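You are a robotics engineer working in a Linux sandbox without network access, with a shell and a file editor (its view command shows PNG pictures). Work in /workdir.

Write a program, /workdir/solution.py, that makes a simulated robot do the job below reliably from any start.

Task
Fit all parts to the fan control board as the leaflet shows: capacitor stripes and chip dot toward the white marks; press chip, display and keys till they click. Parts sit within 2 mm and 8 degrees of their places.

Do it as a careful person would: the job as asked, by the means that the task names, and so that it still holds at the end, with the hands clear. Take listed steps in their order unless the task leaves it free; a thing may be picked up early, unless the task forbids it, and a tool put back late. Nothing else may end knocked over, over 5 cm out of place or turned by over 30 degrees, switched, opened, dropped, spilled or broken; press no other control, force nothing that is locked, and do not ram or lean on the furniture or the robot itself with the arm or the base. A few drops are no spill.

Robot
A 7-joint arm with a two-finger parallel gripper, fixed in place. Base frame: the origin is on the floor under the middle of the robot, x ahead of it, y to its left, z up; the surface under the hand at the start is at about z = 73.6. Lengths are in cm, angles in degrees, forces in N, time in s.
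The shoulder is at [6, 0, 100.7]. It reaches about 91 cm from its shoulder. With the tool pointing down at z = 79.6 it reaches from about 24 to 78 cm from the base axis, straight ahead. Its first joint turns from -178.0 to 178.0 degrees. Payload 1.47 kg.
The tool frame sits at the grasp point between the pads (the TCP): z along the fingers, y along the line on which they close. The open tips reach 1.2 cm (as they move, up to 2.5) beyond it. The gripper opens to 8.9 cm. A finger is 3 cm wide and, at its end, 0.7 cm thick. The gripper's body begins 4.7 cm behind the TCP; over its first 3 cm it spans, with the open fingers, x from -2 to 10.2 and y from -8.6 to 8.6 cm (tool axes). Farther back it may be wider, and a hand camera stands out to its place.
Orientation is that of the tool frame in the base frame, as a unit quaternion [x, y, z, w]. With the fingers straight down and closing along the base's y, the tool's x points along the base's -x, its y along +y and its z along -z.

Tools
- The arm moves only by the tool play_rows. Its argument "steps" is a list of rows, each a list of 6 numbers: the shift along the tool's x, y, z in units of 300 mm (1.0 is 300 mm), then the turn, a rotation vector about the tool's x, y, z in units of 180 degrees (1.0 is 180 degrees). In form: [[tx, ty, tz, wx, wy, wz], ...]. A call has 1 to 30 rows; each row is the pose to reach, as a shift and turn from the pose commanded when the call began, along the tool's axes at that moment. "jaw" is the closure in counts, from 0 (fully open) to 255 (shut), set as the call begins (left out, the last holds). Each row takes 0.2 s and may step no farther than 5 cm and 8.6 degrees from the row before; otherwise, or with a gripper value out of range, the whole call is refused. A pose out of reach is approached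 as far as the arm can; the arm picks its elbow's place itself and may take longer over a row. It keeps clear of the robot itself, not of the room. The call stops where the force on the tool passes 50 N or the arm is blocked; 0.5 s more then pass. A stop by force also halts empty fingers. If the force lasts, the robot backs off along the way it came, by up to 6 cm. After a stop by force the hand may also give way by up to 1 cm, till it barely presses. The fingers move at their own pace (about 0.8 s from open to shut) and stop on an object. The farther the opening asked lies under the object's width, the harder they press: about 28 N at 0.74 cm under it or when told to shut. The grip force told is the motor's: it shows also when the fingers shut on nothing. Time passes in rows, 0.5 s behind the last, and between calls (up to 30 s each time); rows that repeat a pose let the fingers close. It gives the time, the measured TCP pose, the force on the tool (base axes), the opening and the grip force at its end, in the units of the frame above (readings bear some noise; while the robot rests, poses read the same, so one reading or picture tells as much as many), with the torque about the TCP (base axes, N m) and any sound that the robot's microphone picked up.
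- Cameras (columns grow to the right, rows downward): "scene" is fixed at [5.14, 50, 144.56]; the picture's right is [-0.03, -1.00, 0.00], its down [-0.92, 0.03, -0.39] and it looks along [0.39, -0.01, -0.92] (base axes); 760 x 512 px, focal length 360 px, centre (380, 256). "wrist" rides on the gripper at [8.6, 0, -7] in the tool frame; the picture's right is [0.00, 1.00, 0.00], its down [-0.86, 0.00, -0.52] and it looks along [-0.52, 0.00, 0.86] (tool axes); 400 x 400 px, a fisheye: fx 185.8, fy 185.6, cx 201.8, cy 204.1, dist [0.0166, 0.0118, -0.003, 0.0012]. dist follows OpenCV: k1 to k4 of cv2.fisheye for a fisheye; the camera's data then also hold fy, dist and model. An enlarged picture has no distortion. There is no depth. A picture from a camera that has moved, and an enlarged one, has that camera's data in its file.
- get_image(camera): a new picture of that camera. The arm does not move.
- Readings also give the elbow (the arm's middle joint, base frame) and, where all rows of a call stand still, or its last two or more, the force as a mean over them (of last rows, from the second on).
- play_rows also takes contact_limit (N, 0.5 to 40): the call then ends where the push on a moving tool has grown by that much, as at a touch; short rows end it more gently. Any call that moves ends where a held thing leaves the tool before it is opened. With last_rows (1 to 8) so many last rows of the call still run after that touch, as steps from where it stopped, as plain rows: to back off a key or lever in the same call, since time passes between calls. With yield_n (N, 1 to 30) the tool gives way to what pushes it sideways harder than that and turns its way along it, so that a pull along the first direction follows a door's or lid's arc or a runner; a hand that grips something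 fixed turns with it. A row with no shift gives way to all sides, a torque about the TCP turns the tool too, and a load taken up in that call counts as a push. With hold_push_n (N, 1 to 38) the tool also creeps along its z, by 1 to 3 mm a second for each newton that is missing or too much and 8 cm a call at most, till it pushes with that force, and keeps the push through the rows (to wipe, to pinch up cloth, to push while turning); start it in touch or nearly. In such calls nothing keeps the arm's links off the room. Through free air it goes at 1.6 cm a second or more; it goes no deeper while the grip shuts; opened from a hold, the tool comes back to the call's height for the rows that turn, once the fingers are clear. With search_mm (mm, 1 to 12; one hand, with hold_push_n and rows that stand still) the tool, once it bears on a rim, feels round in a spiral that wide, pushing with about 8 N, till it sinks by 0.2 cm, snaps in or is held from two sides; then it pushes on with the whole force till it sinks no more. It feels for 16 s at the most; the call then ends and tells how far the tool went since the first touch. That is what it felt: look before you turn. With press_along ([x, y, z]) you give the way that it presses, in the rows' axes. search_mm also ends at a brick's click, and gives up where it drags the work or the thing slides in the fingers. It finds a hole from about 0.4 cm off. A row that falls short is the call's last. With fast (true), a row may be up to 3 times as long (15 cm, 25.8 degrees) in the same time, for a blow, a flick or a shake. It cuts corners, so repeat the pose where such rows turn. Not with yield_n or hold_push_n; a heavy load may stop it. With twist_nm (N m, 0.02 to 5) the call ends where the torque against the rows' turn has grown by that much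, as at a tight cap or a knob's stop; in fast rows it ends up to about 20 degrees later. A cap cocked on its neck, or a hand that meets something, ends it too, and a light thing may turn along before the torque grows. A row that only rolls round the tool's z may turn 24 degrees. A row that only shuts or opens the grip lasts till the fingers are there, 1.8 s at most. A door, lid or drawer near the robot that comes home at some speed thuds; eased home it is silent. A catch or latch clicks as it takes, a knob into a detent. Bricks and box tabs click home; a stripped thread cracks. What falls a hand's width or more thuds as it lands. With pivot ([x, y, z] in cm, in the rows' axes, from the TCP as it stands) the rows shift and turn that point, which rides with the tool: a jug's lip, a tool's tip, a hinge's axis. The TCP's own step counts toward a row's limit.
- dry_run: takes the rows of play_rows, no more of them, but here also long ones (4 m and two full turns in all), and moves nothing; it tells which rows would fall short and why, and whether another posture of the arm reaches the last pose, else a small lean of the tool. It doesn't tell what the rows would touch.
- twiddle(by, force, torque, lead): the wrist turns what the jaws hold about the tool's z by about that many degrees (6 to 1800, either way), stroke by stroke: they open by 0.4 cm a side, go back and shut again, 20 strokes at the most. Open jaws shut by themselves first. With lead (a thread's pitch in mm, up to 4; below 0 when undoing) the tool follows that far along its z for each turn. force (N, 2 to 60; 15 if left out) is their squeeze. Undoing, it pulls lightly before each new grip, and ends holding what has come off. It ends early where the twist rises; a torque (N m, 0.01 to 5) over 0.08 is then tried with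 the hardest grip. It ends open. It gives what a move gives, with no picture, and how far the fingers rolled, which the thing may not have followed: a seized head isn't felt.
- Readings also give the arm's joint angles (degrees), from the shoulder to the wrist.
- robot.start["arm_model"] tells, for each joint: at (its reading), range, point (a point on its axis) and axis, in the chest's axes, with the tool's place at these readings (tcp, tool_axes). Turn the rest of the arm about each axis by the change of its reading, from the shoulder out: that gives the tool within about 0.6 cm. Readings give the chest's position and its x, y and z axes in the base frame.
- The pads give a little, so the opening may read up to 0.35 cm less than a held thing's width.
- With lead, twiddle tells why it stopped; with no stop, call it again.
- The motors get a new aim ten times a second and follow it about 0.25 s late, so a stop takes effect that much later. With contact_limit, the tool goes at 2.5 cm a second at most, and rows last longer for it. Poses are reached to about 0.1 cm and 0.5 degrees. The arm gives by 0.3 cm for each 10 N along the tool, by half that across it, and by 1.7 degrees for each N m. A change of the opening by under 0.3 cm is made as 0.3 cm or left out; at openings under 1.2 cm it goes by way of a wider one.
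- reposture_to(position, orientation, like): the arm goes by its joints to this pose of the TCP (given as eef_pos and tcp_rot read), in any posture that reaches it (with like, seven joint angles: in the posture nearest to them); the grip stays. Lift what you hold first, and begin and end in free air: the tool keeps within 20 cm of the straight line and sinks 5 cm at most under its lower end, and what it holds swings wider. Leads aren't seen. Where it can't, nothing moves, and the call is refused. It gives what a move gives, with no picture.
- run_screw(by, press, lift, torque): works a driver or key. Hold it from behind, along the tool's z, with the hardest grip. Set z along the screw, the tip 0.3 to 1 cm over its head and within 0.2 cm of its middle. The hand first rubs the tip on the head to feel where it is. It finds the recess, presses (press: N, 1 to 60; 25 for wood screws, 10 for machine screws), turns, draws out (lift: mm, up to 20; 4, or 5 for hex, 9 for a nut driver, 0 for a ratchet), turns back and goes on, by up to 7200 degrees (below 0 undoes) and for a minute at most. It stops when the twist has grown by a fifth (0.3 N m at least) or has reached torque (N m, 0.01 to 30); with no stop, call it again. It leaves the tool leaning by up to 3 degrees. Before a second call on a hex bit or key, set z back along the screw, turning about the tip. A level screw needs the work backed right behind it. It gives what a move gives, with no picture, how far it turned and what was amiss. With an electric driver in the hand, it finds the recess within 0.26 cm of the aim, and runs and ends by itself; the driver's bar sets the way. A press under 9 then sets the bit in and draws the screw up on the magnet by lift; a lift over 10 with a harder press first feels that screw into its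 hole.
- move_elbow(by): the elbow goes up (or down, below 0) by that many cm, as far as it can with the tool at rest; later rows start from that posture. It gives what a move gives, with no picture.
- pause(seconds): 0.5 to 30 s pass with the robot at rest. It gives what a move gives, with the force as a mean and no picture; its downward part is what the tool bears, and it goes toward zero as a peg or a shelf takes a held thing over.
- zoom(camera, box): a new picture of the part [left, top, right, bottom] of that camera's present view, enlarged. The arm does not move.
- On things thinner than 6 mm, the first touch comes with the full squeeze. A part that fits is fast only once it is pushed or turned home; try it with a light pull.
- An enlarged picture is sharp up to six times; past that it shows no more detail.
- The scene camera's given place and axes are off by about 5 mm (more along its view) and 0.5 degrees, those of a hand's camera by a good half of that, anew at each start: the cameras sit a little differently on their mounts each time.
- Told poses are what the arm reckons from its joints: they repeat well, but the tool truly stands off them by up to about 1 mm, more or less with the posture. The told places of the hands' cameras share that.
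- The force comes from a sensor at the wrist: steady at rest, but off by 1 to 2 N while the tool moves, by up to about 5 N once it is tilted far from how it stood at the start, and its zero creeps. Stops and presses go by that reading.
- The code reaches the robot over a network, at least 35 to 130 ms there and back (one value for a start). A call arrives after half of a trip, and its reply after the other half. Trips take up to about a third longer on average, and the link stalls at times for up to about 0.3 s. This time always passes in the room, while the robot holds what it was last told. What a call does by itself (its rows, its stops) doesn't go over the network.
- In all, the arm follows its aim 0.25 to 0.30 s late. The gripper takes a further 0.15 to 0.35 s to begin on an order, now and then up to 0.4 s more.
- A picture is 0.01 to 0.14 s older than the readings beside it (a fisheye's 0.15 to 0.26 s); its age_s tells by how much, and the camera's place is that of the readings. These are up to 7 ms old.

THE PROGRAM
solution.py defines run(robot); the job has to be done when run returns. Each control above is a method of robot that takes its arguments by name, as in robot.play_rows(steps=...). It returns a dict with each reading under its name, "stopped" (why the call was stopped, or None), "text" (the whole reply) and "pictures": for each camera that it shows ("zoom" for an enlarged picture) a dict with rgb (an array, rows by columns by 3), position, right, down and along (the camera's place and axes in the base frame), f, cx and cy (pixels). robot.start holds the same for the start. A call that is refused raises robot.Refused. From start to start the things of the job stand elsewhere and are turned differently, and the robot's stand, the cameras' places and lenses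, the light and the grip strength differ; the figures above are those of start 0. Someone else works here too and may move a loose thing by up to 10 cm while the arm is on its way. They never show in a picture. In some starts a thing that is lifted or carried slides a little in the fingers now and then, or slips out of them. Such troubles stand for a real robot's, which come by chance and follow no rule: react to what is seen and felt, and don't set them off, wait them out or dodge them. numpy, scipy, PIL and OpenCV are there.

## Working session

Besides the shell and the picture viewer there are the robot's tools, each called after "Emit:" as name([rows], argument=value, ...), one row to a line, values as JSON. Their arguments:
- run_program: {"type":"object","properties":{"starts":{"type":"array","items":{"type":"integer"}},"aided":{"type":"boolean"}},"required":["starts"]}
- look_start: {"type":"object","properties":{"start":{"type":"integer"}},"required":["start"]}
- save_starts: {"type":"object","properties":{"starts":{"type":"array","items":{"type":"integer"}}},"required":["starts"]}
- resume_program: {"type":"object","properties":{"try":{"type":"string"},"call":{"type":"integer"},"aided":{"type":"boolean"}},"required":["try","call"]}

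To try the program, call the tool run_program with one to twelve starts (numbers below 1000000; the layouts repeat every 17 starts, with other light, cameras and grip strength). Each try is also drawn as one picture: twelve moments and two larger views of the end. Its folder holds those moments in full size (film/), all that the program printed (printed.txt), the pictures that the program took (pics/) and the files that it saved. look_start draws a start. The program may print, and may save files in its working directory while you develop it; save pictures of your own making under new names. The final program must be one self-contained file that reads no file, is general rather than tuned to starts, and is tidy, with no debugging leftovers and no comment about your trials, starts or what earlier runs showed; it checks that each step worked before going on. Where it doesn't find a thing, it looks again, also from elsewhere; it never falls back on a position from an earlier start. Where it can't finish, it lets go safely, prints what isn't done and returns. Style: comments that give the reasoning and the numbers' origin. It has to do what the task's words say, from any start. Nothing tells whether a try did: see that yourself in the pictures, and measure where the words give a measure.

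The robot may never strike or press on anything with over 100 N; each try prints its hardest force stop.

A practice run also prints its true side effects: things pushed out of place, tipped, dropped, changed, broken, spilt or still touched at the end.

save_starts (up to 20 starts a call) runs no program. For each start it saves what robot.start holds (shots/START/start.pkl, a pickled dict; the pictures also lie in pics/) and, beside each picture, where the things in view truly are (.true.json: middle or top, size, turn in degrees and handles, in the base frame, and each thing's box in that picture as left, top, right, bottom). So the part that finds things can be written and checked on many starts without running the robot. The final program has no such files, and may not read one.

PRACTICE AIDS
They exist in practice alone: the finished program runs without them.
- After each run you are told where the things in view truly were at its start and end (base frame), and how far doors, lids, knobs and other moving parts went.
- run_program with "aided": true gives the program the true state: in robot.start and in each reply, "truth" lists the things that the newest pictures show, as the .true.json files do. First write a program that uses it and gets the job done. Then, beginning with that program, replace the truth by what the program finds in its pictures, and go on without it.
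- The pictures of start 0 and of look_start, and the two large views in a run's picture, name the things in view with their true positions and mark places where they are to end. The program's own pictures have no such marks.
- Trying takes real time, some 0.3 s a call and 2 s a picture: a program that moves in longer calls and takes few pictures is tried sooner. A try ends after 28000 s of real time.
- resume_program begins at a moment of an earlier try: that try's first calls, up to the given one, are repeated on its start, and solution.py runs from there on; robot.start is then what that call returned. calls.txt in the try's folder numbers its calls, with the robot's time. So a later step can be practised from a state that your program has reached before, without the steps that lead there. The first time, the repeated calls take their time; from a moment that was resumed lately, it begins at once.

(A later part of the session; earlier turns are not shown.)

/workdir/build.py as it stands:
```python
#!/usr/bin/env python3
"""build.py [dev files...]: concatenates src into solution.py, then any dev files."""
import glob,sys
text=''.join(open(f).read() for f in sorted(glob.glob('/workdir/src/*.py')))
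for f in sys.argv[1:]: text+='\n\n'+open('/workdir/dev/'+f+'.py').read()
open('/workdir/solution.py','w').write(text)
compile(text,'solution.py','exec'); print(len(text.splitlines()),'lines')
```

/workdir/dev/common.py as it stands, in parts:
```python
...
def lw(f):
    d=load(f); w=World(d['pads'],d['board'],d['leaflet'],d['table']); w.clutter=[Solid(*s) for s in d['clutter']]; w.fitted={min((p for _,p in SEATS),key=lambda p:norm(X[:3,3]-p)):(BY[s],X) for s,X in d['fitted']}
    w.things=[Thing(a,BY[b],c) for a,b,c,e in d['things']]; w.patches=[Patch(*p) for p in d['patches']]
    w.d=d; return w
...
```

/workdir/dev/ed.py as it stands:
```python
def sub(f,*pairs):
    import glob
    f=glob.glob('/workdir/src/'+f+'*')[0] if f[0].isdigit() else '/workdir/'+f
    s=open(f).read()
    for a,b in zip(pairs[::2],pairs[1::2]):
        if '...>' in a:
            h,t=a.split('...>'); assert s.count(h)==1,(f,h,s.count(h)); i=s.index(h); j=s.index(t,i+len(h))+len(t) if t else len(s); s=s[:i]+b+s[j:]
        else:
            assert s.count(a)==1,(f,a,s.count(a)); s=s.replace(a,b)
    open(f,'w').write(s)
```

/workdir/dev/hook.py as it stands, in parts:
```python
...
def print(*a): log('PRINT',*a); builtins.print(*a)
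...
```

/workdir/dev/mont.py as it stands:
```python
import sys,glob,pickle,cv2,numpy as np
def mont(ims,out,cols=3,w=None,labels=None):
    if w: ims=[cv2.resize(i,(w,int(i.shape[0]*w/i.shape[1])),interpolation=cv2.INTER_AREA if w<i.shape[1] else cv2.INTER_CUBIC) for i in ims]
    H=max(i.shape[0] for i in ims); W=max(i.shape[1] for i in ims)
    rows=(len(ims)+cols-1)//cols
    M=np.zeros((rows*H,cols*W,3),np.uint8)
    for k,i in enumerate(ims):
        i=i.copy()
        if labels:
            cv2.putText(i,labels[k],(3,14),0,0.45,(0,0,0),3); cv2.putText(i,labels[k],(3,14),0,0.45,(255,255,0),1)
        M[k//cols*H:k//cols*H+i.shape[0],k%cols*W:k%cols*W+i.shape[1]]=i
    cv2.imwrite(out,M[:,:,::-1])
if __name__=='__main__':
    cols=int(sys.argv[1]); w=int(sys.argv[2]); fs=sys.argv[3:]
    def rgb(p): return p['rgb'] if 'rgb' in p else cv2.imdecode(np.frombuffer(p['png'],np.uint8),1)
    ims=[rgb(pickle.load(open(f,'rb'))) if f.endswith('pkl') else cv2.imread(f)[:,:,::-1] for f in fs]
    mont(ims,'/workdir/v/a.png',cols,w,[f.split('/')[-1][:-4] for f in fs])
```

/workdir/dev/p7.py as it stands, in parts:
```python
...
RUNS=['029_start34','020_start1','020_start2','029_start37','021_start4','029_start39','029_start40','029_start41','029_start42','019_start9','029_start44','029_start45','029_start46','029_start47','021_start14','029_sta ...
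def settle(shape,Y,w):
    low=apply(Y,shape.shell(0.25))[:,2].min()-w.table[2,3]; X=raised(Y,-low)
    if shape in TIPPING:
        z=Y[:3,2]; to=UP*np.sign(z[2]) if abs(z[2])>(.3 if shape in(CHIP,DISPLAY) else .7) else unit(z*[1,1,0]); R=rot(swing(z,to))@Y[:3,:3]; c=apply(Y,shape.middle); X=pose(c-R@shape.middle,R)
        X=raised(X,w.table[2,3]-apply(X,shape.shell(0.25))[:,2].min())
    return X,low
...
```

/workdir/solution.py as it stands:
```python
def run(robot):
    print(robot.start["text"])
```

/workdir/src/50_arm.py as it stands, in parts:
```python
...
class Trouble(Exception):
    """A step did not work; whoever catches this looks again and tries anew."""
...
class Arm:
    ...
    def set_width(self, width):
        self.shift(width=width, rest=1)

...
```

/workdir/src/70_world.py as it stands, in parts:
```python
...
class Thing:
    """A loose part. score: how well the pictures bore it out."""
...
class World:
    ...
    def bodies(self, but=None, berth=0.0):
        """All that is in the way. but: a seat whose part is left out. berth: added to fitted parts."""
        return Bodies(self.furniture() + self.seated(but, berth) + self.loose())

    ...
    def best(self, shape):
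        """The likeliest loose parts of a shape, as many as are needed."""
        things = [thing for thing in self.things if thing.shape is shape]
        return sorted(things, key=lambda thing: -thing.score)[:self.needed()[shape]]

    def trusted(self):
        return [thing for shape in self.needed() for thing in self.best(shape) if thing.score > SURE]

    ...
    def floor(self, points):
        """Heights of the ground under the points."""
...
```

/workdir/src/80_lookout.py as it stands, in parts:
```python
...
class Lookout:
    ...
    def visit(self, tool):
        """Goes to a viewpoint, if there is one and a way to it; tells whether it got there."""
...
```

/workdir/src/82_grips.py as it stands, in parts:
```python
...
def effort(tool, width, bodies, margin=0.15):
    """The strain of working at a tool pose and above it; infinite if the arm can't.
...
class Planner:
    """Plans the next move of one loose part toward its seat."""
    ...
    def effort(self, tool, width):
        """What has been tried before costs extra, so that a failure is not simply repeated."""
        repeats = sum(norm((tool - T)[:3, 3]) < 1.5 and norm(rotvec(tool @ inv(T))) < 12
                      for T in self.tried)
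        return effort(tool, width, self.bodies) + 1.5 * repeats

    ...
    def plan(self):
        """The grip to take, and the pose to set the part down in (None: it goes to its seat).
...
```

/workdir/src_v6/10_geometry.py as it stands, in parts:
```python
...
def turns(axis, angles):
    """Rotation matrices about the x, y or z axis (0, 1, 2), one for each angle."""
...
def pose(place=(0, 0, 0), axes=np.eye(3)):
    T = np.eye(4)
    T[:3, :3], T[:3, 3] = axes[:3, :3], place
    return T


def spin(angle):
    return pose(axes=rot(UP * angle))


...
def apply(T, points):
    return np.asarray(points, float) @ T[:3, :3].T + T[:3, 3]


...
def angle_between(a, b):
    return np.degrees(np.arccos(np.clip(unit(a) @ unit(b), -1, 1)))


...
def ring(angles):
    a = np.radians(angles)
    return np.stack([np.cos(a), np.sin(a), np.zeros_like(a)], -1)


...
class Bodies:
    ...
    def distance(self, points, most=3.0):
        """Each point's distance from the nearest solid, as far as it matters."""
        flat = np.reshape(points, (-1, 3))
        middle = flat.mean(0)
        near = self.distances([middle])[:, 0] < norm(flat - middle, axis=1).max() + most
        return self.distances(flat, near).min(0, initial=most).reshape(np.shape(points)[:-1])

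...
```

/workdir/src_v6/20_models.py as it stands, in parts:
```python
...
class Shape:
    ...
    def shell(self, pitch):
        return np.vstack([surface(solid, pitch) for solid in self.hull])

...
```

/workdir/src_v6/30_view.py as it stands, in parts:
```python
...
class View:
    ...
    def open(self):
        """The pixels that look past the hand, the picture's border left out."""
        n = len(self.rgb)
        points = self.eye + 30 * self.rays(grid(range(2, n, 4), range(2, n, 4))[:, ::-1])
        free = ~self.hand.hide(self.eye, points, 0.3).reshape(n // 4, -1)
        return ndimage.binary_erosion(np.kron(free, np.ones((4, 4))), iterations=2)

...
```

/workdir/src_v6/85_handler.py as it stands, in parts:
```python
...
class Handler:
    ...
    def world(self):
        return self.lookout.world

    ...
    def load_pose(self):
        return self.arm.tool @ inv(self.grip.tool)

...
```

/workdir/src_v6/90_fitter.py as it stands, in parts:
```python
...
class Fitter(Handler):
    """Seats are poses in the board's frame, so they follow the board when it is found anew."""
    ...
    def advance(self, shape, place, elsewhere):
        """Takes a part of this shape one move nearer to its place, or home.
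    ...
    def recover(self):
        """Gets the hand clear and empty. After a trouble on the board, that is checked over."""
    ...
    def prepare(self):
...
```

```bash
cd /workdir/dev && cat p7.py x4.py; grep -h -A4 "===== chip" ../runs/036_start5[2-6]/log.txt | grep -h "plan" ; grep -h -A40 "===== chip" ../runs/036_start52/log.txt | grep load | head -2
```

```text
from common import *
RUNS=['029_start34','020_start1','020_start2','029_start37','021_start4','029_start39','029_start40','029_start41','029_start42','019_start9','029_start44','029_start45','029_start46','029_start47','021_start14','029_start49','029_start50']
def settle(shape,Y,w):
    low=apply(Y,shape.shell(0.25))[:,2].min()-w.table[2,3]; X=raised(Y,-low)
    if shape in TIPPING:
        z=Y[:3,2]; to=UP*np.sign(z[2]) if abs(z[2])>(.3 if shape in(CHIP,DISPLAY) else .7) else unit(z*[1,1,0]); R=rot(swing(z,to))@Y[:3,:3]; c=apply(Y,shape.middle); X=pose(c-R@shape.middle,R)
        X=raised(X,w.table[2,3]-apply(X,shape.shell(0.25))[:,2].min())
    return X,low
def job(r):
    w=lw(sorted(glob.glob(f'../runs/{r}/p0*.pk'))[0])
    if 'thing' in w.d: n,X=w.d['thing']; w.things.append(Thing(1,BY[n],X))
    F=Bodies(w.furniture(False)); out=[f'buried {t.shape.name} {t.score:.2f}' for t in w.things if buried(t.shape,t.pose,F)>=.05]; w.things=[t for t in w.things if buried(t.shape,t.pose,F)<.05]
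    t00=time.time()
    for shape,seat in SEATS:
        ts=[t for t in w.things if t.shape is shape]
        if not ts: out.append(shape.name[:6]+' missing'); w.fitted[seat]=(shape,pose(seat)); continue
        t=min(ts,key=lambda t:(t.score<SURE,t.pose[2,2]>.9)); w.things.remove(t); tried=[]; s=f'{shape.name[:6]} t{angle_between(t.pose[:3,2],UP):.0f}'; show=False
        if shape is DISPLAY: t.pose=same_way(t.pose,w.table)
        for k in range(5):
            try: g,Y=Planner(w,t,seat,tried).plan(); tried.append(pose())
            except Trouble: s+=' FAIL'; show=True; break
            show|=g.cost>5 or k>1
            if Y is None: s+=f' seat c{g.cost:.1f}'; break
            t.pose,low=settle(shape,Y,w)
            s+=f' >t{angle_between(Y[:3,2],UP):.0f}{"d"*int(low>.3)} c{g.cost:.1f}'
        else: s+=' LOOP'; show=True
        if show: out.append(s)
        w.fitted[seat]=(shape,pose(seat))
    return f'{r} {time.time()-t00:.0f}s: '+' | '.join(out)
if __name__=='__main__':
    for s in Pool(2).imap(job,[RUNS[k] for k in eval(sys.argv[1])]): print(s,flush=True)
import os
_N=int(os.getcwd().split('start')[-1])
def _track(self,shape,p):
    r=self.arm.robot; S=r.start['pictures']['scene']; out=[]; t0=_S['clock']
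    def tr(p,h=110):
        u=to_pixels(S,apply(inv(camera_pose(S)),p)); b=np.clip(np.r_[u-h,u+h],0,[760,512,760,512]).astype(int)
        _S['truth']=[]
        try: r.zoom(camera='scene',box=b.tolist())
        except r.Refused: pass
        T=list(_S['truth']); r.get_image(camera='wrist'); T+=_S['truth']
        K=[t.centre for t in self.world.things if t.shape is shape]+_S.setdefault('old',[])
        T=[t for t in T if TN.get(t['name']) is shape and all(norm(k-t['centre'])>1.2 for k in K)]
        return min(T,key=lambda t:norm(p-t['centre'])) if T else None
    p0=p; last=None
    for dt in (0,1,2,4,8,16,30):
        if dt: r.pause(seconds=dt)
        t=tr(p)
        if t is None: out.append('?'); continue
        p=np.array(t['centre']); out.append(f"{norm((p-p0)[:2]):.1f}")
        if last is not None and norm(p-last)<.15 and dt>1: break
        last=p
    _S['old'].append(p)
    return ' '.join(out),t and (round(p[2]-self.world.table[2,3],1),t['tilt'])
def _work2(self):
    self.prepare(); arm=self.arm; w=self.world; self.lookout.find(CHIP); self.lookout.unseen=99
    for k,(shape,place) in enumerate([e for e in SEATS if e[0].round]):
        try:
            self.lookout.unseen=99; thing=self.lookout.find(shape); w.things.remove(thing); self.picks=[]
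            self.pick_up(thing,place,False)
            v=(5,25)[(k+_N)%2]
            way=unit((w.board[:3,3]-arm.tip)*[1,1,0]); arm.shift(UP*max(0,w.board[2,3]+3-arm.tip[2]))
            for _ in range(4):
                if w.floor(arm.tip+way*v*.2)[0]<w.table[2,3]+.1: break
                arm.shift(-3.5*w.bench[:3,1])
            row=np.r_[way*v*.2@arm.tool[:3,:3]/30,0,0,0]; p=apply(self.load_pose,shape.middle)
            arm.note(arm.robot.play_rows(steps=np.outer([1,2,3,4],row).tolist(),jaw=120)); self.note_empty()
            log('DROP',shape.name[:6],v,*_track(self,shape,p))
        except Trouble as e: log('trouble',e); self.recover()
    return []
Fitter.work=_work2
[344 414s/554 v143]   plan r60 t0 -> seat c1.5 w1.4 lean0/0 tip[-0.  0.  0.] y[0. 1. 0.]
[331 414s/548 v135]   plan r51 t0 -> seat c1.5 w1.4 lean0/0 tip[-0.  0.  0.] y[0. 1. 0.]
[362 430s/589 v149]   plan r60 t0 -> seat c1.8 w1.4 lean0/0 tip[-0.   0.   0.1] y[0. 1. 0.]
[344 430s/566 v144]   plan r54 t0 -> seat c1.5 w1.4 lean0/0 tip[-0.  0.  0.] y[0. 1. 0.]
[356 430s/577 v145]   load [-0.02  0.   -0.02] [-0. -0.  0.] w 1.44 21.5 sup 0.77 T[ 0.03 -0.01 -0.14] tilt 0/0 yaw 0
[359 433s/582 v146]   load [ 0.03 -0.02  0.03] [ 0.  0. -0.] w 1.44 21.1 sup 0.8 T[ 0.06 -0.02 -0.11] tilt 0/0 yaw 0
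```

```bash
cd /workdir/dev && python3 - <<'E'
from ed import sub
sub('82','CHIP: [(65, 0, side)','CHIP: [(70, 0, side)')
E
cat > p8.py <<'E'
"""random drops: can the planner get each part to its seat?"""
from p7 import *
def job(a):
    r,seed=a; rng=np.random.default_rng(seed)
    w=lw(sorted(glob.glob(f'../runs/{r}/p0*.pk'))[0])
    if 'thing' in w.d: n,X=w.d['thing']; w.things.append(Thing(1,BY[n],X))
    w.things=w.trusted(); out=[]; t00=time.time(); n=0
    for shape,seat in SEATS:
        ts=w.best(shape)
        if ts:
          t=ts[0]; w.things.remove(t)
          if shape.name[:5] in ONLY or not ONLY:
            rests=shape.rests; p=np.array([max(u,8) for X,u in rests],float); B=w.bodies()
            for _ in range(300):
                c=t.centre+rng.uniform(0,1)*(apply(w.board,seat)-t.centre)+rng.normal(0,3,3)
                X=spin(rng.uniform(0,360))@rests[rng.choice(len(p),p=p/p.sum())][0]; X[:3,3]+=[c[0],c[1],w.floor(c)[0]]
                if B.distance(apply(X,shape.shell(.25))+.03*UP).min()>0 and np.ptp(w.floor(apply(X,shape.shell(.25))))==0: break
            t.pose=X; tried=[]; n+=1; show=False
            s=f'{shape.name[:6]} t{angle_between(t.pose[:3,2],UP):.0f} {apply(inv(w.board),t.centre).round(1)}'; X0=X
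            for k in range(6):
                try: g,Y=Planner(w,t,seat,tried).plan(); tried.append(t.pose@g.tool)
                except Trouble:
                    s+=' FAIL'; show=True; pickle.dump((r,[p for p in w.fitted],[(x.shape.name,x.pose) for x in w.things],shape.name,seat,t.pose),open(f'fail_{seed}_{n}.pk','wb')); break
                show|=k>3
                if Y is None: s+=f' seat c{g.cost:.1f}'; break
                t.pose,low=settle(shape,Y,w)
                s+=f' >t{angle_between(Y[:3,2],UP):.0f}{"d"*int(low>.3)} c{g.cost:.1f}'
                if shape in (BUZZER,CHOKE) and t.pose[2,2]>.95 and k: s+=' upright'; break
            else: s+=' LOOP'; show=True
            if show: out.append(s)
        w.fitted[seat]=(shape,pose(seat))
    return f'{r} {seed} n{n} {time.time()-t00:.0f}s: '+' | '.join(out)
ONLY=sys.argv[2:]
for s in Pool(2).imap(job,[(RUNS[k%17],k) for k in eval(sys.argv[1])]): print(s,flush=True)
E
timeout 500 python3 p8.py "range(17)" chip
```

```text
029_start34 0 n1 8s: 
020_start1 1 n1 0s: 
020_start2 2 n1 2s: 
029_start37 3 n1 0s: 
021_start4 4 n1 0s: 
029_start39 5 n1 0s: 
029_start40 6 n1 0s: 
029_start41 7 n1 0s: 
029_start42 8 n1 0s: 
019_start9 9 n1 0s: 
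029_start44 10 n1 0s: 
029_start45 11 n1 1s: 
029_start46 12 n1 0s: 
029_start47 13 n1 0s: 
021_start14 14 n1 0s: 
029_start49 15 n1 0s: 
029_start50 16 n1 0s: 
```

```bash
cd /workdir/dev && sed -i 's/n+=1; show=False/n+=1; show=bool(ONLY)/' p8.py && time timeout 500 python3 p8.py "range(34)" chip | cut -d: -f2 | grep -v "chip t0 .*\] seat"
```

```text
 chip t90 [-15.6   0.2  -2.5] >t90 c4.8 >t25 c1.9 seat c1.4
 chip t180 [-16.4  -3.4  -3. ] >t180 c1.6 >t70d c3.2 seat c1.4
 chip t180 [-23.6 -13.6  -1.5] >t70 c3.3 seat c1.4
 chip t90 [-22.9  -4.4  -1.1] >t25 c1.8 seat c1.3
 chip t90 [-0.7  2.3  1.9] >t70 c0.7 seat c1.3
 chip t90 [ -9.1 -11.1  -1.3] >t70 c0.7 seat c1.3
 chip t180 [-20.9  -3.6  -1.5] >t70 c3.2 seat c1.3
 chip t180 [ 4.6 22.3 -1.5] >t70d c4.2 seat c1.4
 chip t90 [-16.   -5.1  -1.3] >t70 c0.9 seat c1.3
 chip t180 [-21.6  -1.3  -1.5] >t180 c1.3 >t70 c3.3 seat c1.3
 chip t180 [-9.4 -9.1 -2.9] >t70d c3.2 seat c1.4
 chip t90 [ -7.9 -14.1  -2.5] >t25 c1.9 seat c1.3
 chip t180 [7.8 2.2 0.2] >t70 c3.2 seat c1.4
 chip t90 [-9.7  1.8  1.9] seat c3.6
 chip t90 [20.7  9.4  0. ] >t70 c0.7 seat c1.4
 chip t180 [-27.8  -0.7  -1.5] >t70 c3.3 seat c1.7
 chip t90 [-5.   1.5  1.9] seat c3.4
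 chip t180 [-21.2  -2.9  -1.6] >t70 c3.0 seat c1.3
 chip t90 [-14.  -11.6  -1.3] >t70 c0.8 seat c1.3
 chip t90 [-14.4 -10.3  -1.3] seat c3.9
 chip t180 [-16.4  -3.   -2.9] FAIL
 chip t180 [-13.4   9.8  -2.9] >t70d c3.3 seat c1.4
 chip t90 [-22.7  -4.1   0.1] seat c3.8
 chip t180 [-10.2  -0.7   0.3] >t180 c1.3 >t70 c3.2 seat c1.3
 chip t90 [-18.7  -7.9   0.1] seat c3.5
 chip t90 [-13.5  -7.6  -1.3] >t70 c1.4 seat c1.3
 chip t90 [-3.2 -0.   1.9] seat c3.9
 chip t180 [-24.6  -1.6  -1.5] >t70 c3.1 seat c1.3
real	0m11.392s
user	0m21.629s
sys	0m0.213s
```

```bash
cd /workdir/dev && cat > x6.py <<'E'
import os
_N=int(os.getcwd().split('start')[-1]); _rng=np.random.default_rng(_N)
_tj=Arm.turn_joints
def _drop(arm,joints):
    if len(arm.load) and _S.get('drop'):
        _S['drop']=False; _tj(arm,arm.joints+_rng.uniform(.2,.8)*(joints-arm.joints)); F=_S['FF']
        if F.shape in (CHIP,DISPLAY) or _rng.random()<.4:
            for _ in range(60):
                ax=F.load_pose[:3,0] if F.shape in (CHIP,DISPLAY) else ring(_rng.uniform(0,360))
                T=pose(arm.tip+UP*_rng.uniform(0,3),turns(2,_rng.uniform(0,360))@rot(ax*_rng.choice([-1,1])*_rng.uniform(65,80))@arm.tool[:3,:3])
                if effort(T,arm.width,F.world.bodies())<2 and F.lookout.visit(T): break
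        w=arm.width; log('DROP',F.shape.name,arm.tip,apply(inv(F.world.board),arm.tip)); arm.set_width(w+.8); arm.set_width(w-SQUEEZE)
        raise Trouble('dropped')
    return _tj(arm,joints)
Arm.turn_joints=_drop
def _work2(self):
    self.prepare(); world=self.world; _S['FF']=self; left=[]
    mine=[SEATS[k] for k in sorted([0,1]+list(_rng.choice(np.arange(2,20),6,replace=False)))]
    for shape,place in mine:
        _S['drop']=True; moves=troubles=0; self.picks=[]
        while place not in world.fitted:
            moves+=1
            if moves>9 or troubles>6 or _S['clock']>4200: print('GIVEUP',shape.name); left.append((shape,place)); SEATS.remove((shape,place)); break
            try: self.advance(shape,place,elsewhere=troubles in (2,5)); troubles=0
            except FAULTS as t:
                (log if str(t)=='dropped' else print)(f"{shape.name}: {t}"); troubles+=getattr(t,'weight',1)
                if isinstance(t,ValueError): log(traceback.format_exc())
                self.recover()
    return left
Fitter.work=_work2
E
python3 -c "
from common import *
print(len(SEATS))"; (nohup python3 p8.py "range(51)" > p8.txt 2>&1 &); cd ..; python3 build.py hook x6
```

```text
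20
2921 lines
```

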